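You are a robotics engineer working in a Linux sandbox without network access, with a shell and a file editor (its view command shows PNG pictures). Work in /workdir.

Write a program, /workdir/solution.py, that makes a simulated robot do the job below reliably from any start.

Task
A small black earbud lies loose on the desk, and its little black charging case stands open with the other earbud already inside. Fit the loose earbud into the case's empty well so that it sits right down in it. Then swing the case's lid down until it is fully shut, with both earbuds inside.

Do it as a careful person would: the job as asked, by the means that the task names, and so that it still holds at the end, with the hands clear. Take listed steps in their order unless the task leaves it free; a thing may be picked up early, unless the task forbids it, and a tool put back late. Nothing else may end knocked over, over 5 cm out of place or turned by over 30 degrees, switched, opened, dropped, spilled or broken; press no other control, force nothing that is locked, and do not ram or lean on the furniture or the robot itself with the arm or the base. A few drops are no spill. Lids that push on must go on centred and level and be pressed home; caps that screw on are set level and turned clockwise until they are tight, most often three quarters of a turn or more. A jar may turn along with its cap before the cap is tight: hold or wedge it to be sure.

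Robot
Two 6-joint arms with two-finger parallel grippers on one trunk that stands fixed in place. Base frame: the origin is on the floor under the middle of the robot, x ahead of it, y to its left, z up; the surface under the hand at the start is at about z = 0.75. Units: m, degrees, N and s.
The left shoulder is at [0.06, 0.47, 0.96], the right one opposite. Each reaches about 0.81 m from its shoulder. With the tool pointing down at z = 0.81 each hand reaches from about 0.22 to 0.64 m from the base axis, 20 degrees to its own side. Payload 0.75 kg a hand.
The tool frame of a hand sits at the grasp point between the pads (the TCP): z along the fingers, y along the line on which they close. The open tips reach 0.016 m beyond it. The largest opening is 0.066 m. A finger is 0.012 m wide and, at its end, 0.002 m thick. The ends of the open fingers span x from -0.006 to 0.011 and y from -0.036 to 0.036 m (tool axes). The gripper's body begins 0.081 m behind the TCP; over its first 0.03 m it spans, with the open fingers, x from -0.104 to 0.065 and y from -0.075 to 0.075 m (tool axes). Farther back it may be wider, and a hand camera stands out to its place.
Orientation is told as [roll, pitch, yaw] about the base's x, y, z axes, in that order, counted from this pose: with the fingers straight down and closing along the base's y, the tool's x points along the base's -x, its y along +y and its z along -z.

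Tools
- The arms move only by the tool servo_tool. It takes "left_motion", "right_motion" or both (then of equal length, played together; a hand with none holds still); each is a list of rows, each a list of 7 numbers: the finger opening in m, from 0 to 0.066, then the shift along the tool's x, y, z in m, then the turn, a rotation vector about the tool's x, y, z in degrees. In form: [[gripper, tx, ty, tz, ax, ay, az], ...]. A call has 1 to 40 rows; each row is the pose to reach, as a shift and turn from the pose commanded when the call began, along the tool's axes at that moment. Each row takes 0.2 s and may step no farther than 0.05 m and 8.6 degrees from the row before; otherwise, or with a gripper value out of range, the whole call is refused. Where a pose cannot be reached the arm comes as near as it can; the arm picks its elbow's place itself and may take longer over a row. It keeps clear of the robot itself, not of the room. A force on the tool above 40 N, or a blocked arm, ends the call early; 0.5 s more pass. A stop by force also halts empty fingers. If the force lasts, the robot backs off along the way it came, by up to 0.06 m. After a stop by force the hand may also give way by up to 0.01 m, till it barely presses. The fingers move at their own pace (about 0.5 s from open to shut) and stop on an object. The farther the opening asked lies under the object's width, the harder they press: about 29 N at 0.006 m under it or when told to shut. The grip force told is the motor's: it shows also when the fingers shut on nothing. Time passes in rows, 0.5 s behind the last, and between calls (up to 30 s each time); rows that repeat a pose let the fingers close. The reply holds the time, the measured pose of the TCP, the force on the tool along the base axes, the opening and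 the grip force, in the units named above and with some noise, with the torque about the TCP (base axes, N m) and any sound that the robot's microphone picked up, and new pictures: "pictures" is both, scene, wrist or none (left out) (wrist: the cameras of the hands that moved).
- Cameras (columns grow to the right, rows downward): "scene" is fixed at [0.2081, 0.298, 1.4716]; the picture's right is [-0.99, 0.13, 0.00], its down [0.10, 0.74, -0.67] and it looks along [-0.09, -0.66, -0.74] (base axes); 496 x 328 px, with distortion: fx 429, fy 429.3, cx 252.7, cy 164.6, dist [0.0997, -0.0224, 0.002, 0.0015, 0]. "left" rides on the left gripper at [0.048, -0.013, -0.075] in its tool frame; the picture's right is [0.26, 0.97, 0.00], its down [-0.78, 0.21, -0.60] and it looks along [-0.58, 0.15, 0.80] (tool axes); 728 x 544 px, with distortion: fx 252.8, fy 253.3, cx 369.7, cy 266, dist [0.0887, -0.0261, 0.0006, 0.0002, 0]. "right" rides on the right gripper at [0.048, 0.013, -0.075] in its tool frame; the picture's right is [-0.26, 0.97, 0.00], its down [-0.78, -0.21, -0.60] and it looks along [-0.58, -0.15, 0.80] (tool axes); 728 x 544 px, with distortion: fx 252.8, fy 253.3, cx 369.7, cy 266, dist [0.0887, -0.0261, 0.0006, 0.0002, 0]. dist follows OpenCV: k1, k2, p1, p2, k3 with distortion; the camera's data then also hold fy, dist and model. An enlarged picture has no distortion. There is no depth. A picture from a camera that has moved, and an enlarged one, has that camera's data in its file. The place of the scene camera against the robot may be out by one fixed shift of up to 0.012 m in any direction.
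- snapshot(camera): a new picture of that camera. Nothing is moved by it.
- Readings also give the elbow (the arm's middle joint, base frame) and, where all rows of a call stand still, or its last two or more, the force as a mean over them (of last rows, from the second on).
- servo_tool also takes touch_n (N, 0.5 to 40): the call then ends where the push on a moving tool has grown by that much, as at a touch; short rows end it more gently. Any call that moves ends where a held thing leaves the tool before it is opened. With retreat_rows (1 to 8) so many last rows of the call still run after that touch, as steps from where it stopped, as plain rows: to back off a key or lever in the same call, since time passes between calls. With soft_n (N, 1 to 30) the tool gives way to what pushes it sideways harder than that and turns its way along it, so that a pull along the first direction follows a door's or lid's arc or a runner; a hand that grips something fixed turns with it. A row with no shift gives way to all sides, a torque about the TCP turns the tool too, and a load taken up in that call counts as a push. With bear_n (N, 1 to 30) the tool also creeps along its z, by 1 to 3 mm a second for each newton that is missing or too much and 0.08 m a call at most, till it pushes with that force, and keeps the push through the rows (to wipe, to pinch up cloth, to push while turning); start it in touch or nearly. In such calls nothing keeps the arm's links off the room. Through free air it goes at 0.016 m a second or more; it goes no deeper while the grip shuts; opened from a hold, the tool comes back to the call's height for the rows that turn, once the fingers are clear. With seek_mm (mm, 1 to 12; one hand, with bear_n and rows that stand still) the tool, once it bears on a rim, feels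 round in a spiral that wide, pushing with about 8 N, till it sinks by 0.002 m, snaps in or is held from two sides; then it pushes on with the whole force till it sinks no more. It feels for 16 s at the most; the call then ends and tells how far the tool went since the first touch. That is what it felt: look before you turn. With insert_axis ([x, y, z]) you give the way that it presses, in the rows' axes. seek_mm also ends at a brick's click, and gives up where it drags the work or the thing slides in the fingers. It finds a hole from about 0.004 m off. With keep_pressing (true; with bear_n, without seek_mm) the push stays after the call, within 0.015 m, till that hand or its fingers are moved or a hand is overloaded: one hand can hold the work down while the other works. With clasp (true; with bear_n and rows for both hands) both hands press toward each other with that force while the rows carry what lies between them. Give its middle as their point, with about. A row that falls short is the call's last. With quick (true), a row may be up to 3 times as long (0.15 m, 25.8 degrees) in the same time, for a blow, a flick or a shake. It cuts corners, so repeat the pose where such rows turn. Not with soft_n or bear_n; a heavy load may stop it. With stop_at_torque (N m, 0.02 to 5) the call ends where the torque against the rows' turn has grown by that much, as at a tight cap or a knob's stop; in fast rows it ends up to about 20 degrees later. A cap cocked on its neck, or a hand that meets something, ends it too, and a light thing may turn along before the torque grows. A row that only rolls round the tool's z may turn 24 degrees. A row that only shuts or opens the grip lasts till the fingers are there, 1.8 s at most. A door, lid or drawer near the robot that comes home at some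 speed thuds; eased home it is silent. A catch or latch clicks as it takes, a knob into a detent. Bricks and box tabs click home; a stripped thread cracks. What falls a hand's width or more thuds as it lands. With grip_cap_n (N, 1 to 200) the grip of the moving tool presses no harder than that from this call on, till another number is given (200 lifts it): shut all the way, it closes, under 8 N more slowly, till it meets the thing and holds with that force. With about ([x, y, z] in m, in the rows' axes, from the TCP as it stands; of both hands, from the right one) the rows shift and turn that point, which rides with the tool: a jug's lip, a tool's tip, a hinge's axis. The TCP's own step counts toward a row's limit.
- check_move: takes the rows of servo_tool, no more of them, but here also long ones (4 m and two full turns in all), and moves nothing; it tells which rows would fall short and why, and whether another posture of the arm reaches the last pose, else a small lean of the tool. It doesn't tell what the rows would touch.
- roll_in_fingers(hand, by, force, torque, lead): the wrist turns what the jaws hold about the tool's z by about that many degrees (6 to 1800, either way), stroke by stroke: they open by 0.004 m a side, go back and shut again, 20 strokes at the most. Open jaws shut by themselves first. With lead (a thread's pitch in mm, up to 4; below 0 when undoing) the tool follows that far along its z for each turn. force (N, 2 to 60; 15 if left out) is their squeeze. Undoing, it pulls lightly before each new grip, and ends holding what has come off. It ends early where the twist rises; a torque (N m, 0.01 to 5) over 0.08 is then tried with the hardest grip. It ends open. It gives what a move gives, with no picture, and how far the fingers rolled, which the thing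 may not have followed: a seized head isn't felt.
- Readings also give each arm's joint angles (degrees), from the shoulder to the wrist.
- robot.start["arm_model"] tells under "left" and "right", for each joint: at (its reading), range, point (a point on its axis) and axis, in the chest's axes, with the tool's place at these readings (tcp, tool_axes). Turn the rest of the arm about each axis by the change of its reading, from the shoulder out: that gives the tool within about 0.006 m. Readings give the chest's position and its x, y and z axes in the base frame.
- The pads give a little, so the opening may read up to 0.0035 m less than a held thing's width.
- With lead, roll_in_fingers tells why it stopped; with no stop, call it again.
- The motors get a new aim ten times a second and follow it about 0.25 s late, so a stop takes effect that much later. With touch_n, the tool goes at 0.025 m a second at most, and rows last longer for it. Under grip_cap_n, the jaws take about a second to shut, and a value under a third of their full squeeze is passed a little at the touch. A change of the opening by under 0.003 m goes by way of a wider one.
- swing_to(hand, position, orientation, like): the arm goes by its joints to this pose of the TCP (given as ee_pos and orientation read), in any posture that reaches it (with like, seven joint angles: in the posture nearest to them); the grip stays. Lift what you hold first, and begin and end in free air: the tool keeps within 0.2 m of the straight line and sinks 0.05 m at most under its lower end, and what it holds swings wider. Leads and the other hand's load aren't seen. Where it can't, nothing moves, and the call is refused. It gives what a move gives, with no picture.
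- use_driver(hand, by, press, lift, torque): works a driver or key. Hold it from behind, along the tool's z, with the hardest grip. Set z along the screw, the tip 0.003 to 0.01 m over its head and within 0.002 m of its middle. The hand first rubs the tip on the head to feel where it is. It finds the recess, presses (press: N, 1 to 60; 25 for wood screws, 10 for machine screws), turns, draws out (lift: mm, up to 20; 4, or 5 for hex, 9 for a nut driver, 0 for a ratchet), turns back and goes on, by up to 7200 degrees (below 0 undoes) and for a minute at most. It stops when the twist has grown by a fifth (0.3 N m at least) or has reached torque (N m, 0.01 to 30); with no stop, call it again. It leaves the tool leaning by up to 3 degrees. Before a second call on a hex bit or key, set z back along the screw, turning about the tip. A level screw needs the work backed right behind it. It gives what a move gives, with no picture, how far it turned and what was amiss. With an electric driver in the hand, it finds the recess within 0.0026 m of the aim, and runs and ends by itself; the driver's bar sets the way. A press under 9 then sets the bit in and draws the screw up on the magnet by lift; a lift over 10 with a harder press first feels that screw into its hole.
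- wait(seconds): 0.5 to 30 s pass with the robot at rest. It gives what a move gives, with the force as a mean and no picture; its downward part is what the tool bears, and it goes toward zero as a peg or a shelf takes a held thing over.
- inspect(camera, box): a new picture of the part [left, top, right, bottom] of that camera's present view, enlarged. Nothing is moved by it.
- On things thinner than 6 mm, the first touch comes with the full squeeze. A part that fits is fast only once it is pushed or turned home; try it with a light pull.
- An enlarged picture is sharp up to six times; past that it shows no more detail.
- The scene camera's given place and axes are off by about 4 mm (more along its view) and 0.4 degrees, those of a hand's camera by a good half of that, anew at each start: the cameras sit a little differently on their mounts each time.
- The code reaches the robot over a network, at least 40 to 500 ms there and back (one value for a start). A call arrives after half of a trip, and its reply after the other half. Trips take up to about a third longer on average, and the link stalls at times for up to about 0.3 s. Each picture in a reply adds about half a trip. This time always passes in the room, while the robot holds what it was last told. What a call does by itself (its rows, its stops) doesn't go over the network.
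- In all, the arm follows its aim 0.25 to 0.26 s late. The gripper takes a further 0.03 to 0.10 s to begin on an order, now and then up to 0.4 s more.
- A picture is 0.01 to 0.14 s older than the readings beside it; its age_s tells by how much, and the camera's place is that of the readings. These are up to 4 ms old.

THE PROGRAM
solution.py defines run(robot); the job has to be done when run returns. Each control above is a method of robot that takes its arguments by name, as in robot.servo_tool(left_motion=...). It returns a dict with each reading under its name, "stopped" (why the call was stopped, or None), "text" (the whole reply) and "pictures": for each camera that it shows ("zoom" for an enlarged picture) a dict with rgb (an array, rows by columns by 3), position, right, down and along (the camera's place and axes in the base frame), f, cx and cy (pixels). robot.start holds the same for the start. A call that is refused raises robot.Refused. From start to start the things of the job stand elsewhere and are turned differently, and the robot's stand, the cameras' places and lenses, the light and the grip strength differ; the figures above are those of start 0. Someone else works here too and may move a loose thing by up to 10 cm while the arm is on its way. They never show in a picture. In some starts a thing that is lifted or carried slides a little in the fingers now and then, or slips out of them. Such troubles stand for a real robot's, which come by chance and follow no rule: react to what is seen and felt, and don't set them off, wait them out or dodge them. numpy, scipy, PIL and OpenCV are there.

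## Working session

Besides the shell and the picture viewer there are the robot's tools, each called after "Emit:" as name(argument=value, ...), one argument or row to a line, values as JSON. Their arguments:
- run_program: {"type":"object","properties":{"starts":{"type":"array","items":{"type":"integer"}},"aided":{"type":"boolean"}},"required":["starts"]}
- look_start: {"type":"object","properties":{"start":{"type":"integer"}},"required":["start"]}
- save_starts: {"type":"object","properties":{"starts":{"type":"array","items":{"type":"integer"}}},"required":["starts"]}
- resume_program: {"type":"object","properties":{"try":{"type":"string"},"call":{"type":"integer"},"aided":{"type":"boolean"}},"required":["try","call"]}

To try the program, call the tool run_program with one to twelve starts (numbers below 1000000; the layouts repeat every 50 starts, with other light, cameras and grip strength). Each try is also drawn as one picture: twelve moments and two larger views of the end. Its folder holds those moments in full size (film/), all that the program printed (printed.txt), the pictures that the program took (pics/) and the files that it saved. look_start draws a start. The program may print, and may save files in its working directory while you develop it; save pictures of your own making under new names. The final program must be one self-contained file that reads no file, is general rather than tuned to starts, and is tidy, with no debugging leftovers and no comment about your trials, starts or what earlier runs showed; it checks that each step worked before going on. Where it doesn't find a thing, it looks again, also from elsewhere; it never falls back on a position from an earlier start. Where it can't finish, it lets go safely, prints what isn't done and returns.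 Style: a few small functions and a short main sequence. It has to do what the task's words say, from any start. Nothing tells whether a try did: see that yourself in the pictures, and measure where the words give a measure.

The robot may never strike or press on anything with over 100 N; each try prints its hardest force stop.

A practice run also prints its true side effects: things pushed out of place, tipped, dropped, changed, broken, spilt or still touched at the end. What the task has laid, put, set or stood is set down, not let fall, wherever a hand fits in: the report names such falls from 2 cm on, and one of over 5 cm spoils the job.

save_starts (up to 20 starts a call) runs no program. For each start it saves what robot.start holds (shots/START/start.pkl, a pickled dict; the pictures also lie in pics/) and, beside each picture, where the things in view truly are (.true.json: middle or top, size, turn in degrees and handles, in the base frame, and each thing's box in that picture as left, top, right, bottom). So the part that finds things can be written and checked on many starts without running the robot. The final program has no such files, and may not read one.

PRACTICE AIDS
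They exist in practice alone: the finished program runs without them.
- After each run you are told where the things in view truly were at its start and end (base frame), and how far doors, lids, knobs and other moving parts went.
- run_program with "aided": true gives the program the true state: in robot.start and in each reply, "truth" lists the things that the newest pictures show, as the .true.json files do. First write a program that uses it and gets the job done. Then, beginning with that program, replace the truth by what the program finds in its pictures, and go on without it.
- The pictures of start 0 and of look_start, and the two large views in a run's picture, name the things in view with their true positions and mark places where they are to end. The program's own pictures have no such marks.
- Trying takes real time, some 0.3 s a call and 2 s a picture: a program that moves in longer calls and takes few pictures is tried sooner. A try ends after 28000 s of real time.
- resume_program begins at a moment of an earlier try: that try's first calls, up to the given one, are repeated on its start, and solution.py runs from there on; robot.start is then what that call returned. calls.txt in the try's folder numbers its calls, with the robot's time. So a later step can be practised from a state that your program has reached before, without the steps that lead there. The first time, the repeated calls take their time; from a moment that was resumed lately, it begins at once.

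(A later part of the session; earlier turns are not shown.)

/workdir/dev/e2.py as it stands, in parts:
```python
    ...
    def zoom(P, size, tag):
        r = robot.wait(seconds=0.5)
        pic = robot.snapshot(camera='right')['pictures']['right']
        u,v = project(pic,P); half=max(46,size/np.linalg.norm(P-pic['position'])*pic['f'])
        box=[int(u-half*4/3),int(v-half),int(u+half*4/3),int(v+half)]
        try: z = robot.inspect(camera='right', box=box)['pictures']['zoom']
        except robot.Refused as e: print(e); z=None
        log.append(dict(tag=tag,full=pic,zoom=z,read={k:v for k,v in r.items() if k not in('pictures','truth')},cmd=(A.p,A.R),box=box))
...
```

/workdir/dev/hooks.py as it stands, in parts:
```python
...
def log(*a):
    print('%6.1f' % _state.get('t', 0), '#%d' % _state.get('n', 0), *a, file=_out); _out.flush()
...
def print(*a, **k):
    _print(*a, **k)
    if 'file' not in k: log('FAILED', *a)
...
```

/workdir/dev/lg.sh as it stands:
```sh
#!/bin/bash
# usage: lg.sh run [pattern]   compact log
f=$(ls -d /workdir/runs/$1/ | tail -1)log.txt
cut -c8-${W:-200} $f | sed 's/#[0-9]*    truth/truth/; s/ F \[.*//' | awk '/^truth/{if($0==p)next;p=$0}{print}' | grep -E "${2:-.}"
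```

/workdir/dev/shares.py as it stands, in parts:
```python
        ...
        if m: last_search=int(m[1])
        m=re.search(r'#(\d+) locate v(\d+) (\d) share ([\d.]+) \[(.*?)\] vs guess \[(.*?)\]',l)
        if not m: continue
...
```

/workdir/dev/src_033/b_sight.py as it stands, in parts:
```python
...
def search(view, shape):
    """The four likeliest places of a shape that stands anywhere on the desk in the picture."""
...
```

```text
truly, at the start (base frame, m): left earbud middle [0.321, -0.113, 0.759], turned 45.0 degrees; left earbud well top [0.28, -0.185, 0.754], turned -88.0 degrees; earbud case lid middle [0.309, -0.2, 0.784], turned to 105.0 degrees (shut 0.0, open 105.0); right monitor middle [0.356, -0.579, 1.235], turned to -0.2 degrees (shut 0.0, open 14.0); keyboard space key middle [0.393, 0.014, 0.759], slid to -0.0 (shut 0.0, open 0.002); keyboard right alt key middle [0.389, -0.06, 0.759], slid to -0.0 (shut 0.0, open 0.002); keyboard m key middle [0.41, -0.015, 0.759], slid to -0.0 (shut 0.0, open 0.002); keyboard n key middle [0.411, 0.003, 0.759], slid to -0.0 (shut 0.0, open 0.002); keyboard comma key middle [0.409, -0.034, 0.759], slid to -0.0 (shut 0.0, open 0.002); keyboard b key middle [0.412, 0.022, 0.759], slid to -0.0 (shut 0.0, open 0.002); keyboard dot key middle [0.408, -0.052, 0.759], slid to -0.0 (shut 0.0, open 0.002); keyboard menu key middle [0.387, -0.088, 0.759], slid to -0.0 (shut 0.0, open 0.002); keyboard v key middle [0.413, 0.04, 0.759], slid to -0.0 (shut 0.0, open 0.002); keyboard slash key middle [0.407, -0.071, 0.759], slid to -0.0 (shut 0.0, open 0.002); keyboard j key middle [0.429, -0.007, 0.759], slid to -0.0 (shut 0.0, open 0.002); keyboard k key middle [0.428, -0.025, 0.759], slid to -0.0 (shut 0.0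, open 0.002)
truly, at the end (base frame, m): left earbud middle [0.275, -0.186, 0.763], turned -91.0 degrees; left earbud well top [0.276, -0.186, 0.754], turned -87.0 degrees; earbud case lid middle [0.275, -0.201, 0.777], turned to -0.0 degrees (shut 0.0, open 105.0); cord sleeve middle [0.316, 0.299, 0.758], turned -87.0 degrees; right earbud middle [0.275, -0.215, 0.763], turned -90.0 degrees; earbud case middle [0.276, -0.201, 0.759], turned -89.0 degrees; headphone lead middle [0.403, 0.303, 0.758]; keyboard control key middle [0.4, 0.134, 0.759], slid to -0.0 (shut 0.0, open 0.002); keyboard keypad dot key middle [0.379, -0.24, 0.759], slid to -0.0 (shut 0.0, open 0.002); keyboard keypad enter key middle [0.387, -0.259, 0.759], slid to -0.0 (shut 0.0, open 0.002); keyboard shift key middle [0.418, 0.126, 0.759], slid to -0.0 (shut 0.0, open 0.002); keyboard function key middle [0.398, 0.108, 0.759], slid to -0.0 (shut 0.0, open 0.002); keyboard keypad zero key middle [0.38, -0.213, 0.759], slid to -0.0 (shut 0.0, open 0.002); keyboard keypad three key middle [0.397, -0.241, 0.759], slid to -0.0 (shut 0.0, open 0.002); keyboard caps lock key middle [0.437, 0.129, 0.759], slid to -0.0 (shut 0.0, open 0.002); keyboard keypad two key middle [0.398, -0.223, 0.759], slid to -0.0 (shut 0.0, open 0.002)
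truly, parts that move: earbud case lid turns from 0 (shut) to 105 (open) degrees: 105 at the start, -0 to 105 on the way, -0 at the end; right monitor turns from 0 (shut) to 14 (open) degrees: -0.2 at the start, -0.4 to -0.2 on the way, -0.4 at the end; keyboard space key slides from 0 (shut) to 2 (open) mm: -0 at the start, -0 to -0 on the way, -0 at the end; keyboard right alt key slides from 0 (shut) to 2 (open) mm: -0 at the start, -0 to -0 on the way, -0 at the end; keyboard m key slides from 0 (shut) to 2 (open) mm: -0 at the start, -0 to -0 on the way, -0 at the end; keyboard n key slides from 0 (shut) to 2 (open) mm: -0 at the start, -0 to -0 on the way, -0 at the end; keyboard comma key slides from 0 (shut) to 2 (open) mm: -0 at the start, -0 to -0 on the way, -0 at the end; keyboard b key slides from 0 (shut) to 2 (open) mm: -0 at the start, -0 to -0 on the way, -0 at the end

start 1023: the program ran to its end; ended at 150 s after 81 calls; force stops 0; side effects: none; picture: runs/036_start1023/film.png
truly, at the start (base frame, m): left earbud middle [0.223, -0.109, 0.759], turned -112.0 degrees; left earbud well top [0.28, -0.135, 0.754], turned -88.0 degrees; earbud case lid middle [0.309, -0.15, 0.784], turned to 105.0 degrees (shut 0.0, open 105.0); keyboard right alt key middle [0.389, -0.01, 0.759], slid to -0.0 (shut 0.0, open 0.002); keyboard menu key middle [0.387, -0.038, 0.759], slid to -0.0 (shut 0.0, open 0.002); keyboard dot key middle [0.408, -0.002, 0.759], slid to -0.0 (shut 0.0, open 0.002); keyboard comma key middle [0.409, 0.016, 0.759], slid to -0.0 (shut 0.0, open 0.002); keyboard slash key middle [0.407, -0.021, 0.759], slid to -0.0 (shut 0.0, open 0.002); keyboard m key middle [0.41, 0.035, 0.759], slid to -0.0 (shut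 0.0, open 0.002); keyboard space key middle [0.393, 0.064, 0.759], slid to -0.0 (shut 0.0, open 0.002); keyboard l key middle [0.427, 0.006, 0.759], slid to -0.0 (shut 0.0, open 0.002); keyboard semicolon key middle [0.426, -0.012, 0.759], slid to -0.0 (shut 0.0, open 0.002); keyboard n key middle [0.411, 0.053, 0.759], slid to -0.0 (shut 0.0, open 0.002); keyboard right control key middle [0.386, -0.066, 0.759], slid to -0.0 (shut 0.0, open 0.002); keyboard k key middle [0.428, 0.025, 0.759], slid to -0.0 (shut 0.0, open 0.002); keyboard right shift key middle [0.405, -0.055, 0.759], slid to -0.0 (shut 0.0, open 0.002)
truly, at the end (base frame, m): left earbud well top [0.276, -0.135, 0.754], turned -87.0 degrees; earbud case lid middle [0.276, -0.15, 0.777], turned to -0.0 degrees (shut 0.0, open 105.0); cord sleeve middle [0.316, 0.349, 0.758], turned -87.0 degrees; keyboard control key middle [0.4, 0.184, 0.759], slid to -0.0 (shut 0.0, open 0.002); keyboard function key middle [0.398, 0.158, 0.759], slid to -0.0 (shut 0.0, open 0.002); right earbud middle [0.276, -0.166, 0.763], turned -89.0 degrees; keyboard shift key middle [0.418, 0.176, 0.759], slid to -0.0 (shut 0.0, open 0.002); headphone lead middle [0.403, 0.353, 0.758]; keyboard alt key middle [0.397, 0.135, 0.759], slid to -0.0 (shut 0.0, open 0.002); keyboard z key middle [0.416, 0.146, 0.759], slid to -0.0 (shut 0.0, open 0.002); earbud case middle [0.276, -0.15, 0.759], turned -89.0 degrees; keyboard a key middle [0.435, 0.154, 0.759], slid to -0.0 (shut 0.0, open 0.002); keyboard x key middle [0.415, 0.127, 0.759], slid to -0.0 (shut 0.0, open 0.002); keyboard s key middle [0.434, 0.135, 0.759], slid to -0.0 (shut 0.0, open 0.002); left monitor power button middle [0.493, -0.266, 1.101], slid to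 -0.0 (shut 0.0, open 0.002); keyboard q key middle [0.454, 0.157, 0.759], slid to -0.0 (shut 0.0, open 0.002)
truly, parts that move: earbud case lid turns from 0 (shut) to 105 (open) degrees: 105 at the start, -0 to 105 on the way, -0 at the end; keyboard right alt key slides from 0 (shut) to 2 (open) mm: -0 at the start, -0 to -0 on the way, -0 at the end; keyboard menu key slides from 0 (shut) to 2 (open) mm: -0 at the start, -0 to -0 on the way, -0 at the end; keyboard dot key slides from 0 (shut) to 2 (open) mm: -0 at the start, -0 to -0 on the way, -0 at the end; keyboard comma key slides from 0 (shut) to 2 (open) mm: -0 at the start, -0 to -0 on the way, -0 at the end; keyboard slash key slides from 0 (shut) to 2 (open) mm: -0 at the start, -0 to -0 on the way, -0 at the end; keyboard m key slides from 0 (shut) to 2 (open) mm: -0 at the start, -0 to -0 on the way, -0 at the end; keyboard space key slides from 0 (shut) to 2 (open) mm: -0 at the start, -0 to -0 on the way, -0 at the end

start 1024: the program ran to its end; ended at 157 s after 76 calls; force stops 0; side effects: none; picture: runs/036_start1024/film.png
truly, at the start (base frame, m): left earbud middle [0.293, 0.026, 0.759], turned -159.0 degrees; left earbud well top [0.28, -0.135, 0.754], turned -88.0 degrees; earbud case lid middle [0.309, -0.15, 0.784], turned to 105.0 degrees (shut 0.0, open 105.0); keyboard keypad enter key middle [0.387, -0.209, 0.759], slid to -0.0 (shut 0.0, open 0.002); keyboard keypad dot key middle [0.379, -0.19, 0.759], slid to -0.0 (shut 0.0, open 0.002); right earbud middle [0.28, -0.165, 0.763], turned -90.0 degrees; keyboard keypad three key middle [0.397, -0.191, 0.759], slid to -0.0 (shut 0.0, open 0.002); keyboard keypad plus key middle [0.424, -0.211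, 0.759], slid to -0.0 (shut 0.0, open 0.002); keyboard keypad zero key middle [0.38, -0.163, 0.759], slid to -0.0 (shut 0.0, open 0.002); keyboard keypad six key middle [0.416, -0.193, 0.759], slid to -0.0 (shut 0.0, open 0.002); keyboard keypad two key middle [0.398, -0.173, 0.759], slid to -0.0 (shut 0.0, open 0.002); earbud case middle [0.28, -0.15, 0.759], turned -90.0 degrees; keyboard keypad five key middle [0.417, -0.174, 0.759], slid to -0.0 (shut 0.0, open 0.002); upper mouse button middle [0.474, -0.408, 0.813], slid to -0.0 (shut 0.0, open 0.001); keyboard keypad nine key middle [0.434, -0.194, 0.759], slid to -0.0 (shut 0.0, open 0.002); keyboard keypad one key middle [0.399, -0.155, 0.759], slid to -0.0 (shut 0.0, open 0.002)
truly, at the end (base frame, m): left earbud middle [0.273, -0.133, 0.763], turned -90.0 degrees; left earbud well top [0.274, -0.132, 0.754], turned -88.0 degrees; earbud case lid middle [0.274, -0.147, 0.777], turned to -0.0 degrees (shut 0.0, open 105.0); cord sleeve middle [0.316, 0.349, 0.758], turned -87.0 degrees; keyboard control key middle [0.4, 0.184, 0.759], slid to -0.0 (shut 0.0, open 0.002); keyboard function key middle [0.398, 0.158, 0.759], slid to -0.0 (shut 0.0, open 0.002); right earbud middle [0.274, -0.162, 0.763], turned -90.0 degrees; keyboard shift key middle [0.418, 0.176, 0.759], slid to -0.0 (shut 0.0, open 0.002); keyboard alt key middle [0.397, 0.135, 0.759], slid to -0.0 (shut 0.0, open 0.002); headphone lead middle [0.403, 0.353, 0.758]; keyboard caps lock key middle [0.437, 0.179, 0.759], slid to -0.0 (shut 0.0, open 0.002); keyboard z key middle [0.416, 0.146, 0.759], slid to -0.0 (shut 0.0, open 0.002); earbud case middle [0.274, -0.147, 0.759], turned -90.0 degrees; keyboard a key middle [0.435, 0.154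, 0.759], slid to -0.0 (shut 0.0, open 0.002); keyboard x key middle [0.415, 0.127, 0.759], slid to -0.0 (shut 0.0, open 0.002); keyboard tab key middle [0.455, 0.18, 0.759], slid to -0.0 (shut 0.0, open 0.002)
truly, parts that move: earbud case lid turns from 0 (shut) to 105 (open) degrees: 105 at the start, -0 to 105 on the way, -0 at the end; keyboard keypad enter key slides from 0 (shut) to 2 (open) mm: -0 at the start, -0 to -0 on the way, -0 at the end; keyboard keypad dot key slides from 0 (shut) to 2 (open) mm: -0 at the start, -0 to -0 on the way, -0 at the end; keyboard keypad three key slides from 0 (shut) to 2 (open) mm: -0 at the start, -0 to -0 on the way, -0 at the end; keyboard keypad plus key slides from 0 (shut) to 2 (open) mm: -0 at the start, -0 to -0 on the way, -0 at the end; keyboard keypad zero key slides from 0 (shut) to 2 (open) mm: -0 at the start, -0 to -0 on the way, -0 at the end; keyboard keypad six key slides from 0 (shut) to 2 (open) mm: -0 at the start, -0 to -0 on the way, -0 at the end; keyboard keypad two key slides from 0 (shut) to 2 (open) mm: -0 at the start, -0 to -0 on the way, -0 at the end
```

```bash
cd /workdir && python3 dev/holds.py 036 | cut -c1-170; echo; W=150 dev/lg.sh 036_start1006 'move|locate v[0-9]+ [34] |FAILED|opening|other' | sed 's/vs guess/vs/' | awk '/FAILED/{print; exit} {print}' | tail -16; echo; W=150 dev/lg.sh 036_start1020 'move' | head -2; head -c 400 runs/036_start1020/pics/000_right.json 2>/dev/null; for d in runs/036*; do echo -n "$(basename $d | cut -c10-): "; grep -E 'locate v[0-9]+ 4 ' $d/log.txt | sed 's/.*share \([0-9.]*\).*vs guess \[[^ ]* [^ ]* \([^ ]*\).*/\1(\2)/' | tr '\n' ' '; echo; done
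python3 - <<'E'
from PIL import Image
import glob
ims=[]
for r in ('036_start1023',):
    fs=sorted(glob.glob(f'runs/{r}/pics/*zoom.png')); ims+=[Image.open(f).convert('RGB').resize((400,300)) for f in fs[-3:]]
m=Image.new('RGB',(1200,300))
for k,i in enumerate(ims): m.paste(i,(400*k,0))
m.save('/tmp/m.png')
E
```

```text
1000 | o15 6.7 off(-0.1,0.1,2.1) x3 well z0.9 t0.8,1.9 click err [1.3 2.5]
1004 F:the earbud is not to be | o14 6.2 off(0.8,-0.9,2.4) x4 well z-0.1 t-0.1,0.8 click err [1.  2.7]
1006 F:a finger has come down o | o14 5.8 off(-0.7,0.4,2.7) x3 well z-0.0 t0.3,1.2 click err [1.4 4.3]
1008 F:the earbud is not to be | o15 6.3 off(-1.1,-0.0,2.4) x5 well z0.2 t0.0,1.2 click err [1.5 2.9]
1010 | o14 6.0 off(-1.1,0.3,2.5) x4 well z0.0 t0.1,1.1 click err [1.1 2.1]
1012 F:the earbud is not to be | o14 5.2 off(0.4,0.7,3.5) x4 well z-0.1 t0.2,1.2 click err [1.  2.1]
1014 | o14 5.7 off(0.1,-0.2,2.9) x4 well z0.2 t0.1,1.1 click err [1.3 3.2]
1016 F:the earbud is not to be | o14 5.7 off(0.1,0.0,3.4) x3 well z0.4 t-0.1,1.4 click err [1.4 3.1]
1019 Gr(y-72.8,l12.0,r136) | o17 5.3 | o15 6.2 7.9 off(-0.4,-0.3,0.7) x3 well z0.1 t0.3,1.0 click err [1.6 3.8]
1020 | o14 5.5 8.0 off(0.2,-0.6,0.8) x4 well z-0.1 t-0.3,1.2 click err [1.2 2.4]
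1023 | o14 6.0 off(0.3,-0.3,2.6) x7 well z-0.3 t-0.0,0.8 click err [1.3 2.4]
1024 | o15 6.6 off(-0.5,-0.7,2.0) x3 well z0.3 t0.4,1.6 click err [1.6 4.1]

#15 locate v15 3 share 0.65 [185.9 -150.2 740.6 | 1.3 -3.8 177.0] vs [2.6 4.7 -9.4 | -2.5 -0.8 -3.0]
#15 locate v16 3 share 0.60 [226.2 -3.4 753.7 | 7.9 -1.0 31.7] vs [-0.1 1.4 3.7 | 7.2 -3.0 1.7]
#16 locate v17 3 share 0.94 [225.6 -3.2 745.1 | -1.0 -0.1 -50.9] vs [0.7 0.4 3.1 | 1.1 -2.4 0.2]
#17 opening 26.0 -> 26.1 0.0 [270.3 -30.7 899.4 | yaw 0.2 tilt 14.8]
#19 opening 24.0 -> 24.2 0.1 [270.0 -30.9 899.6 | yaw 0.2 tilt 14.8]
#20 move r [226.2 -1.3 811.2 | yaw 39.1 tilt 6.0] d 103.0 err [ 0.92 -0.4   0.88] [-0.36 -0.25  0.11]
#21 locate v18 3 share 0.97 [225.4 -1.0 749.3 | 2.0 -0.9 -50.5] vs [-0.7 -0.5 4.0 | 2.1 0.0 0.3]
#22 move r [223.8 -2.4 770.5 | yaw 39.5 tilt 6.0] d 41.7 err [ 0.4   0.88 -1.04] [ 0.    0.02 -0.08]
#23 locate v19 3 share 0.98 [222.6 -2.0 749.7 | 0.8 0.2 -50.0] vs [-1.0 -0.7 0.2 | 0.6 0.5 0.5]
#24 move r [222.5 -2.4 770.8 | yaw 40.0 tilt 6.0] d 3.2 err [ 0.55 -1.75 -3.15] [-0.36  0.11 -0.09]
#25 locate v20 3 share 0.98 [222.5 -2.6 749.9 | 0.3 0.0 -50.0] vs [0.1 -0.1 0.1 | 0.2 0.1 0.1]
#26 move r [222.5 -2.7 770.9 | yaw 40.0 tilt 6.0] d 3.6 err [-0.08 -0.34 -1.85] [-0.1  -0.03  0.08]
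#27 locate v21 3 share 0.98 [222.5 -2.6 749.9 | 0.1 -0.0 -50.0] vs [-0.1 0.0 -0.0 | 0.1 0.0 -0.1]
#28 move r [222.4 -2.6 755.9 | yaw 40.0 tilt 6.0] d 13.3 err [0.3  0.37 4.23] [ 0.19 -0.1   0.19]
#29 locate v22 3 share 0.97 [222.4 -2.3 749.9 | -0.1 0.0 -49.9] vs [-0.2 0.1 -0.1 | -0.1 0.0 0.1]
#29 FAILED Trouble: a finger has come down on something

#2 move l [300.0 250.0 970.0 | yaw 0.0 tilt 0.0] d 250.7 err [-1.5  -1.49 -2.9 ] [-0.3 -0.   0.2]
#3 move r [270.0 -190.0 900.0 | yaw 0.0 tilt 15.0] d 310.3 err [ 0.21 -3.63 -0.72] [-0.48  0.1   0.03]
{"position": [0.2442, -0.448, 1.1442], "right": [0.2526, 0.9675, -0.0053], "down": [0.7872, -0.2024, 0.5825], "along": [0.5626, -0.1512, -0.8128], "f": 252.8, "cx": 369.7, "cy": 266.0, "fy": 253.3, "dist": [0.0887, -0.0261, 0.0006, 0.0002, 0], "model": "radial", "age_s": 0.038}1000: 0.57(2.2) 0.85(2.3) 0.89(2.3) 
1004: 0.71(2.6) 0.96(2.5) 
1006: 0.62(-0.6) 0.83(-0.4) 0.85(-0.4) 0.85(-0.8) 0.85(-0.8) 
1008: 0.69(-0.7) 0.93(-0.7) 
1010: 0.62(-4.7) 0.95(1.7) 
1012: 0.67(1.3) 0.93(1.2) 
1014: 0.64(-2.8) 0.92(-3.0) 
1016: 0.65(3.9) 0.84(4.0) 0.84(4.0) 0.84(3.7) 0.83(3.7) 
1019: 0.66(1.9) 0.95(1.7) 
1020: 0.91(-0.5) 
1023: 0.68(3.4) 0.95(3.3) 
1024: 0.68(1.9) 0.92(1.9) 
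```

View /tmp/m.png

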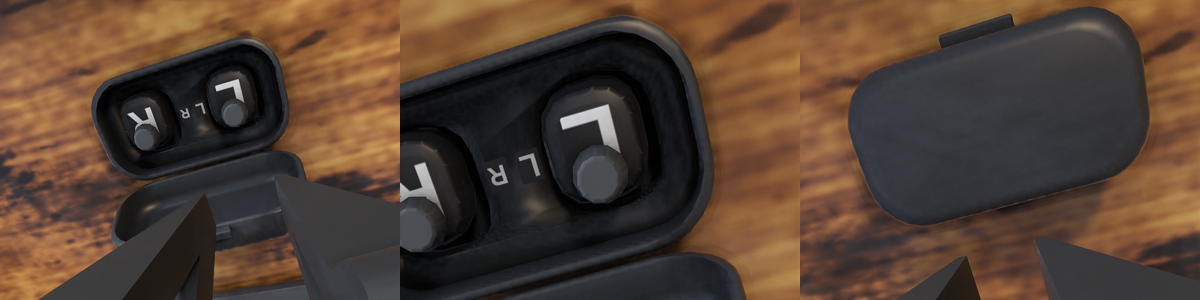

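```bash
cd /workdir && grep -E '#(2[4-9]) move' runs/036_start1006/log.txt | cut -c8-; python3 - <<'E'
import glob,re,numpy as np
E=[]
for f in sorted(glob.glob('runs/0[23]*/log.txt')):
    if int(f[5:8])<27 or '034' in f: continue
    L=open(f).read().split('\n'); held=False
    for l in L:
        m=re.search(r'opening ([\d.]+)',l)
        if m: held=float(m.group(1))<13
        m=re.search(r'move . \[\S+ \S+ (\S+) .*\] d (\S+) err \[\s*(\S+)\s+(\S+)\s+(\S+?)\s*\].* F \[(.*)\]',l)
        if m and not held and float(m.group(1))<764 and 11<float(m.group(2))<19: E.append((float(m.group(5)),f[5:-8],m.group(6)))
z=np.array([e[0] for e in E]); print(len(z),z.mean().round(2),z.std().round(2)); print(sorted(E)[:3],sorted(E)[-5:])
E
```

```text
#24 move r [222.5 -2.4 770.8 | yaw 40.0 tilt 6.0] d 3.2 err [ 0.55 -1.75 -3.15] [-0.36  0.11 -0.09] F [-2.2, -4.9, -3.6]
#26 move r [222.5 -2.7 770.9 | yaw 40.0 tilt 6.0] d 3.6 err [-0.08 -0.34 -1.85] [-0.1  -0.03  0.08] F [0.6, 3.4, -4.3]
#28 move r [222.4 -2.6 755.9 | yaw 40.0 tilt 6.0] d 13.3 err [0.3  0.37 4.23] [ 0.19 -0.1   0.19] F [-3.9, -9.3, -0.9]
75 0.44 2.13
[(-2.76, '028_start222', '2.6, 5.2, -2.3'), (-2.49, '027_start130', '0.6, -0.3, -2.5'), (-2.38, '028_start201', '-5.6, -8.8, -3.4')] [(2.25, '027_start133', '1.7, 3.4, 1.4'), (4.07, '029_start251', '-4.7, -17.6, 0.5'), (4.23, '036_start1006', '-3.9, -9.3, -0.9'), (9.82, '029_start251', '2.8, 10.8, 0.3'), (11.1, '029_start251', '-1.6, -11.6, -0.3')]
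```

Emit:
run_program(
  starts=[1026,1027,1028,1029,1031,1032,1033,1035,1036,1037,1038,1039],
  aided=false,
)

```text
start 1026: the program ran to its end; ended at 182 s after 83 calls; force stops 0; side effects: none; picture: runs/037_start1026/film.png
truly, at the start (base frame, m): left earbud middle [0.249, -0.051, 0.759], turned 132.0 degrees; left earbud well top [0.28, -0.135, 0.754], turned -88.0 degrees; earbud case lid middle [0.309, -0.15, 0.784], turned to 105.0 degrees (shut 0.0, open 105.0); keyboard right alt key middle [0.389, -0.01, 0.759], slid to -0.0 (shut 0.0, open 0.002); keyboard menu key middle [0.387, -0.038, 0.759], slid to -0.0 (shut 0.0, open 0.002); keyboard right control key middle [0.386, -0.066, 0.759], slid to -0.0 (shut 0.0, open 0.002); keyboard slash key middle [0.407, -0.021, 0.759], slid to -0.0 (shut 0.0, open 0.002); keyboard dot key middle [0.408, -0.002, 0.759], slid to -0.0 (shut 0.0, open 0.002); keyboard comma key middle [0.409, 0.016, 0.759], slid to -0.0 (shut 0.0, open 0.002); keyboard right shift key middle [0.405, -0.055, 0.759], slid to -0.0 (shut 0.0, open 0.002); keyboard left arrow key middle [0.384, -0.093, 0.759], slid to -0.0 (shut 0.0, open 0.002); keyboard space key middle [0.393, 0.064, 0.759], slid to -0.0 (shut 0.0, open 0.002); keyboard m key middle [0.41, 0.035, 0.759], slid to -0.0 (shut 0.0, open 0.002); keyboard down arrow key middle [0.383, -0.112, 0.759], slid to -0.0 (shut 0.0, open 0.002); earbud case middle [0.28, -0.15, 0.759], turned -90.0 degrees; keyboard semicolon key middle [0.426, -0.012, 0.759], slid to -0.0 (shut 0.0, open 0.002)
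truly, at the end (base frame, m): left earbud middle [0.277, -0.133, 0.763], turned -89.0 degrees; left earbud well top [0.277, -0.132, 0.754], turned -87.0 degrees; earbud case lid middle [0.277, -0.147, 0.777], turned to -0.0 degrees (shut 0.0, open 105.0); cord sleeve middle [0.316, 0.349, 0.758], turned -87.0 degrees; keyboard control key middle [0.4, 0.184, 0.759], slid to -0.0 (shut 0.0, open 0.002); keyboard function key middle [0.398, 0.158, 0.759], slid to -0.0 (shut 0.0, open 0.002); right earbud middle [0.277, -0.161, 0.763], turned -89.0 degrees; keyboard shift key middle [0.418, 0.176, 0.759], slid to -0.0 (shut 0.0, open 0.002); keyboard alt key middle [0.397, 0.135, 0.759], slid to -0.0 (shut 0.0, open 0.002); keyboard caps lock key middle [0.437, 0.179, 0.759], slid to -0.0 (shut 0.0, open 0.002); keyboard z key middle [0.416, 0.146, 0.759], slid to -0.0 (shut 0.0, open 0.002); earbud case middle [0.277, -0.147, 0.759], turned -89.0 degrees; headphone lead middle [0.403, 0.353, 0.758]; keyboard keypad enter key middle [0.387, -0.209, 0.759], slid to -0.0 (shut 0.0, open 0.002); keyboard a key middle [0.435, 0.154, 0.759], slid to -0.0 (shut 0.0, open 0.002); keyboard x key middle [0.415, 0.127, 0.759], slid to -0.0 (shut 0.0, open 0.002)
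truly, parts that move: earbud case lid turns from 0 (shut) to 105 (open) degrees: 105 at the start, -0 to 105 on the way, -0 at the end; keyboard right alt key slides from 0 (shut) to 2 (open) mm: -0 at the start, -0 to -0 on the way, -0 at the end; keyboard menu key slides from 0 (shut) to 2 (open) mm: -0 at the start, -0 to -0 on the way, -0 at the end; keyboard right control key slides from 0 (shut) to 2 (open) mm: -0 at the start, -0 to -0 on the way, -0 at the end; keyboard slash key slides from 0 (shut) to 2 (open) mm: -0 at the start, -0 to -0 on the way, -0 at the end; keyboard dot key slides from 0 (shut) to 2 (open) mm: -0 at the start, -0 to -0 on the way, -0 at the end; keyboard comma key slides from 0 (shut) to 2 (open) mm: -0 at the start, -0 to -0 on the way, -0 at the end; keyboard right shift key slides from 0 (shut) to 2 (open) mm: -0 at the start, -0 to -0 on the way, -0 at the end

start 1027: the program ran to its end; ended at 217 s after 108 calls; force stops 0; side effects: none; picture: runs/037_start1027/film.png
truly, at the start (base frame, m): left earbud middle [0.285, -0.089, 0.759], turned -93.0 degrees; left earbud well top [0.28, -0.135, 0.754], turned -88.0 degrees; earbud case lid middle [0.309, -0.15, 0.784], turned to 105.0 degrees (shut 0.0, open 105.0); keyboard right alt key middle [0.389, -0.01, 0.759], slid to -0.0 (shut 0.0, open 0.002); keyboard comma key middle [0.409, 0.016, 0.759], slid to -0.0 (shut 0.0, open 0.002); keyboard m key middle [0.41, 0.035, 0.759], slid to -0.0 (shut 0.0, open 0.002); keyboard space key middle [0.393, 0.064, 0.759], slid to -0.0 (shut 0.0, open 0.002); keyboard dot key middle [0.408, -0.002, 0.759], slid to -0.0 (shut 0.0, open 0.002); keyboard n key middle [0.411, 0.053, 0.759], slid to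 -0.0 (shut 0.0, open 0.002); keyboard slash key middle [0.407, -0.021, 0.759], slid to -0.0 (shut 0.0, open 0.002); keyboard menu key middle [0.387, -0.038, 0.759], slid to -0.0 (shut 0.0, open 0.002); keyboard k key middle [0.428, 0.025, 0.759], slid to -0.0 (shut 0.0, open 0.002); keyboard l key middle [0.427, 0.006, 0.759], slid to -0.0 (shut 0.0, open 0.002); keyboard b key middle [0.412, 0.072, 0.759], slid to -0.0 (shut 0.0, open 0.002); keyboard j key middle [0.429, 0.043, 0.759], slid to -0.0 (shut 0.0, open 0.002); keyboard semicolon key middle [0.426, -0.012, 0.759], slid to -0.0 (shut 0.0, open 0.002)
truly, at the end (base frame, m): left earbud middle [0.275, -0.133, 0.763], turned -90.0 degrees; left earbud well top [0.276, -0.132, 0.754], turned -88.0 degrees; earbud case lid middle [0.276, -0.147, 0.777], turned to -0.0 degrees (shut 0.0, open 105.0); cord sleeve middle [0.316, 0.349, 0.758], turned -87.0 degrees; keyboard control key middle [0.4, 0.184, 0.759], slid to -0.0 (shut 0.0, open 0.002); right earbud middle [0.276, -0.162, 0.763], turned -90.0 degrees; keyboard function key middle [0.398, 0.158, 0.759], slid to -0.0 (shut 0.0, open 0.002); headphone lead middle [0.403, 0.353, 0.758]; keyboard shift key middle [0.418, 0.176, 0.759], slid to -0.0 (shut 0.0, open 0.002); earbud case middle [0.276, -0.147, 0.759], turned -90.0 degrees; keyboard alt key middle [0.397, 0.135, 0.759], slid to -0.0 (shut 0.0, open 0.002); keyboard caps lock key middle [0.437, 0.179, 0.759], slid to -0.0 (shut 0.0, open 0.002); keyboard z key middle [0.416, 0.146, 0.759], slid to -0.0 (shut 0.0, open 0.002); keyboard a key middle [0.435, 0.154, 0.759], slid to -0.0 (shut 0.0, open 0.002); keyboard keypad enter key middle [0.387, -0.209, 0.759], slid to -0.0 (shut 0.0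, open 0.002); keyboard tab key middle [0.455, 0.18, 0.759], slid to -0.0 (shut 0.0, open 0.002)
truly, parts that move: earbud case lid turns from 0 (shut) to 105 (open) degrees: 105 at the start, -0 to 105 on the way, -0 at the end; keyboard right alt key slides from 0 (shut) to 2 (open) mm: -0 at the start, -0 to -0 on the way, -0 at the end; keyboard comma key slides from 0 (shut) to 2 (open) mm: -0 at the start, -0 to -0 on the way, -0 at the end; keyboard m key slides from 0 (shut) to 2 (open) mm: -0 at the start, -0 to -0 on the way, -0 at the end; keyboard space key slides from 0 (shut) to 2 (open) mm: -0 at the start, -0 to -0 on the way, -0 at the end; keyboard dot key slides from 0 (shut) to 2 (open) mm: -0 at the start, -0 to -0 on the way, -0 at the end; keyboard n key slides from 0 (shut) to 2 (open) mm: -0 at the start, -0 to -0 on the way, -0 at the end; keyboard slash key slides from 0 (shut) to 2 (open) mm: -0 at the start, -0 to -0 on the way, -0 at the end

start 1028: the program ran to its end; ended at 136 s after 70 calls; force stops 0; side effects: none; picture: runs/037_start1028/film.png
truly, at the start (base frame, m): left earbud middle [0.22, 0.05, 0.759], turned -81.0 degrees; left earbud well top [0.28, -0.135, 0.754], turned -88.0 degrees; earbud case lid middle [0.309, -0.15, 0.784], turned to 105.0 degrees (shut 0.0, open 105.0); keyboard menu key middle [0.387, -0.038, 0.759], slid to -0.0 (shut 0.0, open 0.002); keyboard right alt key middle [0.389, -0.01, 0.759], slid to -0.0 (shut 0.0, open 0.002); keyboard right control key middle [0.386, -0.066, 0.759], slid to -0.0 (shut 0.0, open 0.002); keyboard slash key middle [0.407, -0.021, 0.759], slid to -0.0 (shut 0.0, open 0.002); keyboard left arrow key middle [0.384, -0.093, 0.759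], slid to -0.0 (shut 0.0, open 0.002); keyboard dot key middle [0.408, -0.002, 0.759], slid to -0.0 (shut 0.0, open 0.002); keyboard right shift key middle [0.405, -0.055, 0.759], slid to -0.0 (shut 0.0, open 0.002); keyboard comma key middle [0.409, 0.016, 0.759], slid to -0.0 (shut 0.0, open 0.002); keyboard down arrow key middle [0.383, -0.112, 0.759], slid to -0.0 (shut 0.0, open 0.002); earbud case middle [0.28, -0.15, 0.759], turned -90.0 degrees; keyboard m key middle [0.41, 0.035, 0.759], slid to -0.0 (shut 0.0, open 0.002); keyboard space key middle [0.393, 0.064, 0.759], slid to -0.0 (shut 0.0, open 0.002); keyboard quote key middle [0.425, -0.031, 0.759], slid to -0.0 (shut 0.0, open 0.002)
truly, at the end (base frame, m): left earbud middle [0.274, -0.134, 0.763], turned -90.0 degrees; left earbud well top [0.275, -0.133, 0.754], turned -88.0 degrees; earbud case lid middle [0.274, -0.148, 0.777], turned to -0.0 degrees (shut 0.0, open 105.0); cord sleeve middle [0.316, 0.349, 0.758], turned -87.0 degrees; keyboard control key middle [0.4, 0.184, 0.759], slid to -0.0 (shut 0.0, open 0.002); keyboard function key middle [0.398, 0.158, 0.759], slid to -0.0 (shut 0.0, open 0.002); right earbud middle [0.274, -0.162, 0.763], turned -90.0 degrees; keyboard shift key middle [0.418, 0.176, 0.759], slid to -0.0 (shut 0.0, open 0.002); keyboard alt key middle [0.397, 0.135, 0.759], slid to -0.0 (shut 0.0, open 0.002); headphone lead middle [0.403, 0.353, 0.758]; keyboard caps lock key middle [0.437, 0.179, 0.759], slid to -0.0 (shut 0.0, open 0.002); earbud case middle [0.275, -0.148, 0.759], turned -90.0 degrees; keyboard z key middle [0.416, 0.146, 0.759], slid to -0.0 (shut 0.0, open 0.002); keyboard a key middle [0.435, 0.154, 0.759], slid to -0.0 (shut 0.0, open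 0.002); keyboard x key middle [0.415, 0.127, 0.759], slid to -0.0 (shut 0.0, open 0.002); keyboard tab key middle [0.455, 0.18, 0.759], slid to -0.0 (shut 0.0, open 0.002)
truly, parts that move: earbud case lid turns from 0 (shut) to 105 (open) degrees: 105 at the start, -0 to 105 on the way, -0 at the end; keyboard menu key slides from 0 (shut) to 2 (open) mm: -0 at the start, -0 to -0 on the way, -0 at the end; keyboard right alt key slides from 0 (shut) to 2 (open) mm: -0 at the start, -0 to -0 on the way, -0 at the end; keyboard right control key slides from 0 (shut) to 2 (open) mm: -0 at the start, -0 to -0 on the way, -0 at the end; keyboard slash key slides from 0 (shut) to 2 (open) mm: -0 at the start, -0 to -0 on the way, -0 at the end; keyboard left arrow key slides from 0 (shut) to 2 (open) mm: -0 at the start, -0 to -0 on the way, -0 at the end; keyboard dot key slides from 0 (shut) to 2 (open) mm: -0 at the start, -0 to -0 on the way, -0 at the end; keyboard right shift key slides from 0 (shut) to 2 (open) mm: -0 at the start, -0 to -0 on the way, -0 at the end

start 1029: the program ran to its end; ended at 140 s after 68 calls; force stops 0; side effects: none; picture: runs/037_start1029/film.png
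truly, at the start (base frame, m): left earbud middle [0.284, 0.006, 0.759], turned 126.0 degrees; left earbud well top [0.28, -0.135, 0.754], turned -88.0 degrees; earbud case lid middle [0.309, -0.15, 0.784], turned to 105.0 degrees (shut 0.0, open 105.0); left monitor power button middle [0.493, -0.266, 1.101], slid to -0.0 (shut 0.0, open 0.002); keyboard right alt key middle [0.389, -0.01, 0.759], slid to -0.0 (shut 0.0, open 0.002); keyboard menu key middle [0.387, -0.038, 0.759], slid to -0.0 (shut 0.0, open 0.002); keyboard right control key middle [0.386, -0.066, 0.759], slid to -0.0 (shut 0.0, open 0.002); keyboard slash key middle [0.407, -0.021, 0.759], slid to -0.0 (shut 0.0, open 0.002); keyboard dot key middle [0.408, -0.002, 0.759], slid to -0.0 (shut 0.0, open 0.002); keyboard comma key middle [0.409, 0.016, 0.759], slid to -0.0 (shut 0.0, open 0.002); keyboard right shift key middle [0.405, -0.055, 0.759], slid to -0.0 (shut 0.0, open 0.002); keyboard space key middle [0.393, 0.064, 0.759], slid to -0.0 (shut 0.0, open 0.002); keyboard left arrow key middle [0.384, -0.093, 0.759], slid to -0.0 (shut 0.0, open 0.002); keyboard m key middle [0.41, 0.035, 0.759], slid to -0.0 (shut 0.0, open 0.002); keyboard semicolon key middle [0.426, -0.012, 0.759], slid to -0.0 (shut 0.0, open 0.002); keyboard n key middle [0.411, 0.053, 0.759], slid to -0.0 (shut 0.0, open 0.002)
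truly, at the end (base frame, m): left earbud middle [0.276, -0.134, 0.763], turned -89.0 degrees; left earbud well top [0.276, -0.133, 0.754], turned -87.0 degrees; earbud case lid middle [0.276, -0.148, 0.777], turned to -0.0 degrees (shut 0.0, open 105.0); cord sleeve middle [0.316, 0.349, 0.758], turned -87.0 degrees; right earbud middle [0.276, -0.163, 0.763], turned -90.0 degrees; keyboard function key middle [0.398, 0.158, 0.759], slid to -0.0 (shut 0.0, open 0.002); keyboard shift key middle [0.418, 0.176, 0.759], slid to -0.0 (shut 0.0, open 0.002); headphone lead middle [0.403, 0.353, 0.758]; keyboard alt key middle [0.397, 0.135, 0.759], slid to -0.0 (shut 0.0, open 0.002); keyboard caps lock key middle [0.437, 0.179, 0.759], slid to -0.0 (shut 0.0, open 0.002); earbud case middle [0.277, -0.148, 0.759], turned -89.0 degrees; keyboard z key middle [0.416, 0.146, 0.759], slid to -0.0 (shut 0.0, open 0.002); keyboard a key middle [0.435, 0.154, 0.759], slid to -0.0 (shut 0.0, open 0.002); keyboard x key middle [0.415, 0.127, 0.759], slid to -0.0 (shut 0.0, open 0.002); keyboard tab key middle [0.455, 0.18, 0.759], slid to -0.0 (shut 0.0, open 0.002); keyboard keypad enter key middle [0.387, -0.209, 0.759], slid to -0.0 (shut 0.0, open 0.002)
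truly, parts that move: earbud case lid turns from 0 (shut) to 105 (open) degrees: 105 at the start, -0 to 105 on the way, -0 at the end; left monitor power button slides from 0 (shut) to 2 (open) mm: -0 at the start, -0 to -0 on the way, -0 at the end; keyboard right alt key slides from 0 (shut) to 2 (open) mm: -0 at the start, -0 to -0 on the way, -0 at the end; keyboard menu key slides from 0 (shut) to 2 (open) mm: -0 at the start, -0 to -0 on the way, -0 at the end; keyboard right control key slides from 0 (shut) to 2 (open) mm: -0 at the start, -0 to -0 on the way, -0 at the end; keyboard slash key slides from 0 (shut) to 2 (open) mm: -0 at the start, -0 to -0 on the way, -0 at the end; keyboard dot key slides from 0 (shut) to 2 (open) mm: -0 at the start, -0 to -0 on the way, -0 at the end; keyboard comma key slides from 0 (shut) to 2 (open) mm: -0 at the start, -0 to -0 on the way, -0 at the end

start 1031: the program ran to its end; ended at 172 s after 83 calls; force stops 0; side effects: none; picture: runs/037_start1031/film.png
truly, at the start (base frame, m): left earbud middle [0.259, -0.065, 0.759], turned 68.0 degrees; left earbud well top [0.28, -0.135, 0.754], turned -88.0 degrees; earbud case lid middle [0.309, -0.15, 0.784], turned to 105.0 degrees (shut 0.0, open 105.0); keyboard menu key middle [0.387, -0.038, 0.759], slid to -0.0 (shut 0.0, open 0.002); keyboard right alt key middle [0.389, -0.01, 0.759], slid to -0.0 (shut 0.0, open 0.002); keyboard right control key middle [0.386, -0.066, 0.759], slid to -0.0 (shut 0.0, open 0.002); left monitor power button middle [0.493, -0.266, 1.101], slid to -0.0 (shut 0.0, open 0.002); keyboard slash key middle [0.407, -0.021, 0.759], slid to -0.0 (shut 0.0, open 0.002); keyboard left arrow key middle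 [0.384, -0.093, 0.759], slid to -0.0 (shut 0.0, open 0.002); keyboard dot key middle [0.408, -0.002, 0.759], slid to -0.0 (shut 0.0, open 0.002); keyboard right shift key middle [0.405, -0.055, 0.759], slid to -0.0 (shut 0.0, open 0.002); keyboard comma key middle [0.409, 0.016, 0.759], slid to -0.0 (shut 0.0, open 0.002); keyboard down arrow key middle [0.383, -0.112, 0.759], slid to -0.0 (shut 0.0, open 0.002); keyboard m key middle [0.41, 0.035, 0.759], slid to -0.0 (shut 0.0, open 0.002); earbud case middle [0.28, -0.15, 0.759], turned -90.0 degrees; keyboard space key middle [0.393, 0.064, 0.759], slid to -0.0 (shut 0.0, open 0.002)
truly, at the end (base frame, m): left earbud middle [0.279, -0.134, 0.763], turned -91.0 degrees; left earbud well top [0.279, -0.133, 0.754], turned -87.0 degrees; earbud case lid middle [0.279, -0.148, 0.777], turned to -0.0 degrees (shut 0.0, open 105.0); cord sleeve middle [0.316, 0.349, 0.758], turned -87.0 degrees; keyboard control key middle [0.4, 0.184, 0.759], slid to -0.0 (shut 0.0, open 0.002); keyboard function key middle [0.398, 0.158, 0.759], slid to -0.0 (shut 0.0, open 0.002); right earbud middle [0.279, -0.163, 0.763], turned -89.0 degrees; headphone lead middle [0.403, 0.353, 0.758]; keyboard alt key middle [0.397, 0.135, 0.759], slid to -0.0 (shut 0.0, open 0.002); earbud case middle [0.279, -0.148, 0.759], turned -89.0 degrees; keyboard z key middle [0.416, 0.146, 0.759], slid to -0.0 (shut 0.0, open 0.002); keyboard a key middle [0.435, 0.154, 0.759], slid to -0.0 (shut 0.0, open 0.002); keyboard x key middle [0.415, 0.127, 0.759], slid to -0.0 (shut 0.0, open 0.002); keyboard s key middle [0.434, 0.135, 0.759], slid to -0.0 (shut 0.0, open 0.002); keyboard keypad enter key middle [0.387, -0.209, 0.759], slid to -0.0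 (shut 0.0, open 0.002); keyboard q key middle [0.454, 0.158, 0.759], slid to -0.0 (shut 0.0, open 0.002)
truly, parts that move: earbud case lid turns from 0 (shut) to 105 (open) degrees: 105 at the start, -0 to 105 on the way, -0 at the end; keyboard menu key slides from 0 (shut) to 2 (open) mm: -0 at the start, -0 to -0 on the way, -0 at the end; keyboard right alt key slides from 0 (shut) to 2 (open) mm: -0 at the start, -0 to -0 on the way, -0 at the end; keyboard right control key slides from 0 (shut) to 2 (open) mm: -0 at the start, -0 to -0 on the way, -0 at the end; left monitor power button slides from 0 (shut) to 2 (open) mm: -0 at the start, -0 to -0 on the way, -0 at the end; keyboard slash key slides from 0 (shut) to 2 (open) mm: -0 at the start, -0 to -0 on the way, -0 at the end; keyboard left arrow key slides from 0 (shut) to 2 (open) mm: -0 at the start, -0 to -0 on the way, -0 at the end; keyboard dot key slides from 0 (shut) to 2 (open) mm: -0 at the start, -0 to -0 on the way, -0 at the end

start 1032: the program ran to its end; ended at 338 s after 145 calls; force stops 0; side effects: none; picture: runs/037_start1032/film.png
truly, at the start (base frame, m): left earbud middle [0.323, 0.08, 0.759], turned 71.0 degrees; left earbud well top [0.28, -0.135, 0.754], turned -88.0 degrees; earbud case lid middle [0.309, -0.15, 0.784], turned to 105.0 degrees (shut 0.0, open 105.0); left monitor power button middle [0.493, -0.266, 1.101], slid to -0.0 (shut 0.0, open 0.002); left monitor middle [0.535, -0.027, 1.23], turned to -0.0 degrees (shut 0.0, open 14.0); right monitor middle [0.356, -0.529, 1.235], turned to -0.0 degrees (shut 0.0, open 14.0); keyboard right alt key middle [0.389, -0.01, 0.759], slid to -0.0 (shut 0.0, open 0.002); keyboard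 menu key middle [0.387, -0.038, 0.759], slid to -0.0 (shut 0.0, open 0.002); keyboard keypad enter key middle [0.387, -0.209, 0.759], slid to -0.0 (shut 0.0, open 0.002); right earbud middle [0.28, -0.165, 0.763], turned -90.0 degrees; keyboard right control key middle [0.386, -0.066, 0.759], slid to -0.0 (shut 0.0, open 0.002); keyboard dot key middle [0.408, -0.002, 0.759], slid to -0.0 (shut 0.0, open 0.002); keyboard slash key middle [0.407, -0.021, 0.759], slid to -0.0 (shut 0.0, open 0.002); keyboard space key middle [0.393, 0.064, 0.759], slid to -0.0 (shut 0.0, open 0.002); keyboard comma key middle [0.409, 0.016, 0.759], slid to -0.0 (shut 0.0, open 0.002); keyboard keypad dot key middle [0.379, -0.19, 0.759], slid to -0.0 (shut 0.0, open 0.002)
truly, at the end (base frame, m): left earbud middle [0.276, -0.135, 0.763], turned -90.0 degrees; left earbud well top [0.276, -0.135, 0.754], turned -88.0 degrees; earbud case lid middle [0.276, -0.15, 0.777], turned to -0.0 degrees (shut 0.0, open 105.0); cord sleeve middle [0.316, 0.349, 0.758], turned -87.0 degrees; keyboard control key middle [0.4, 0.184, 0.759], slid to -0.0 (shut 0.0, open 0.002); right earbud middle [0.276, -0.165, 0.763], turned -90.0 degrees; keyboard function key middle [0.398, 0.158, 0.759], slid to -0.0 (shut 0.0, open 0.002); keyboard shift key middle [0.418, 0.176, 0.759], slid to -0.0 (shut 0.0, open 0.002); headphone lead middle [0.403, 0.353, 0.758]; earbud case middle [0.276, -0.15, 0.759], turned -90.0 degrees; keyboard alt key middle [0.397, 0.135, 0.759], slid to -0.0 (shut 0.0, open 0.002); keyboard caps lock key middle [0.437, 0.179, 0.759], slid to -0.0 (shut 0.0, open 0.002); keyboard z key middle [0.416, 0.146, 0.759], slid to -0.0 (shut 0.0, open 0.002); keyboard a key middle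 [0.435, 0.154, 0.759], slid to -0.0 (shut 0.0, open 0.002); keyboard x key middle [0.415, 0.127, 0.759], slid to -0.0 (shut 0.0, open 0.002); keyboard tab key middle [0.455, 0.18, 0.759], slid to -0.0 (shut 0.0, open 0.002)
truly, parts that move: earbud case lid turns from 0 (shut) to 105 (open) degrees: 105 at the start, -0 to 105 on the way, -0 at the end; left monitor power button slides from 0 (shut) to 2 (open) mm: -0 at the start, -0 to -0 on the way, -0 at the end; left monitor turns from 0 (shut) to 14 (open) degrees: -0 at the start, -0 to -0 on the way, -0 at the end; right monitor turns from 0 (shut) to 14 (open) degrees: -0 at the start, -0 to -0 on the way, -0 at the end; keyboard right alt key slides from 0 (shut) to 2 (open) mm: -0 at the start, -0 to -0 on the way, -0 at the end; keyboard menu key slides from 0 (shut) to 2 (open) mm: -0 at the start, -0 to -0 on the way, -0 at the end; keyboard keypad enter key slides from 0 (shut) to 2 (open) mm: -0 at the start, -0 to -0 on the way, -0 at the end; keyboard right control key slides from 0 (shut) to 2 (open) mm: -0 at the start, -0 to -0 on the way, -0 at the end
Trouble: the earbud is not to be seen as and where it should be

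start 1033: the program ran to its end; ended at 169 s after 86 calls; force stops 0; side effects: none; picture: runs/037_start1033/film.png
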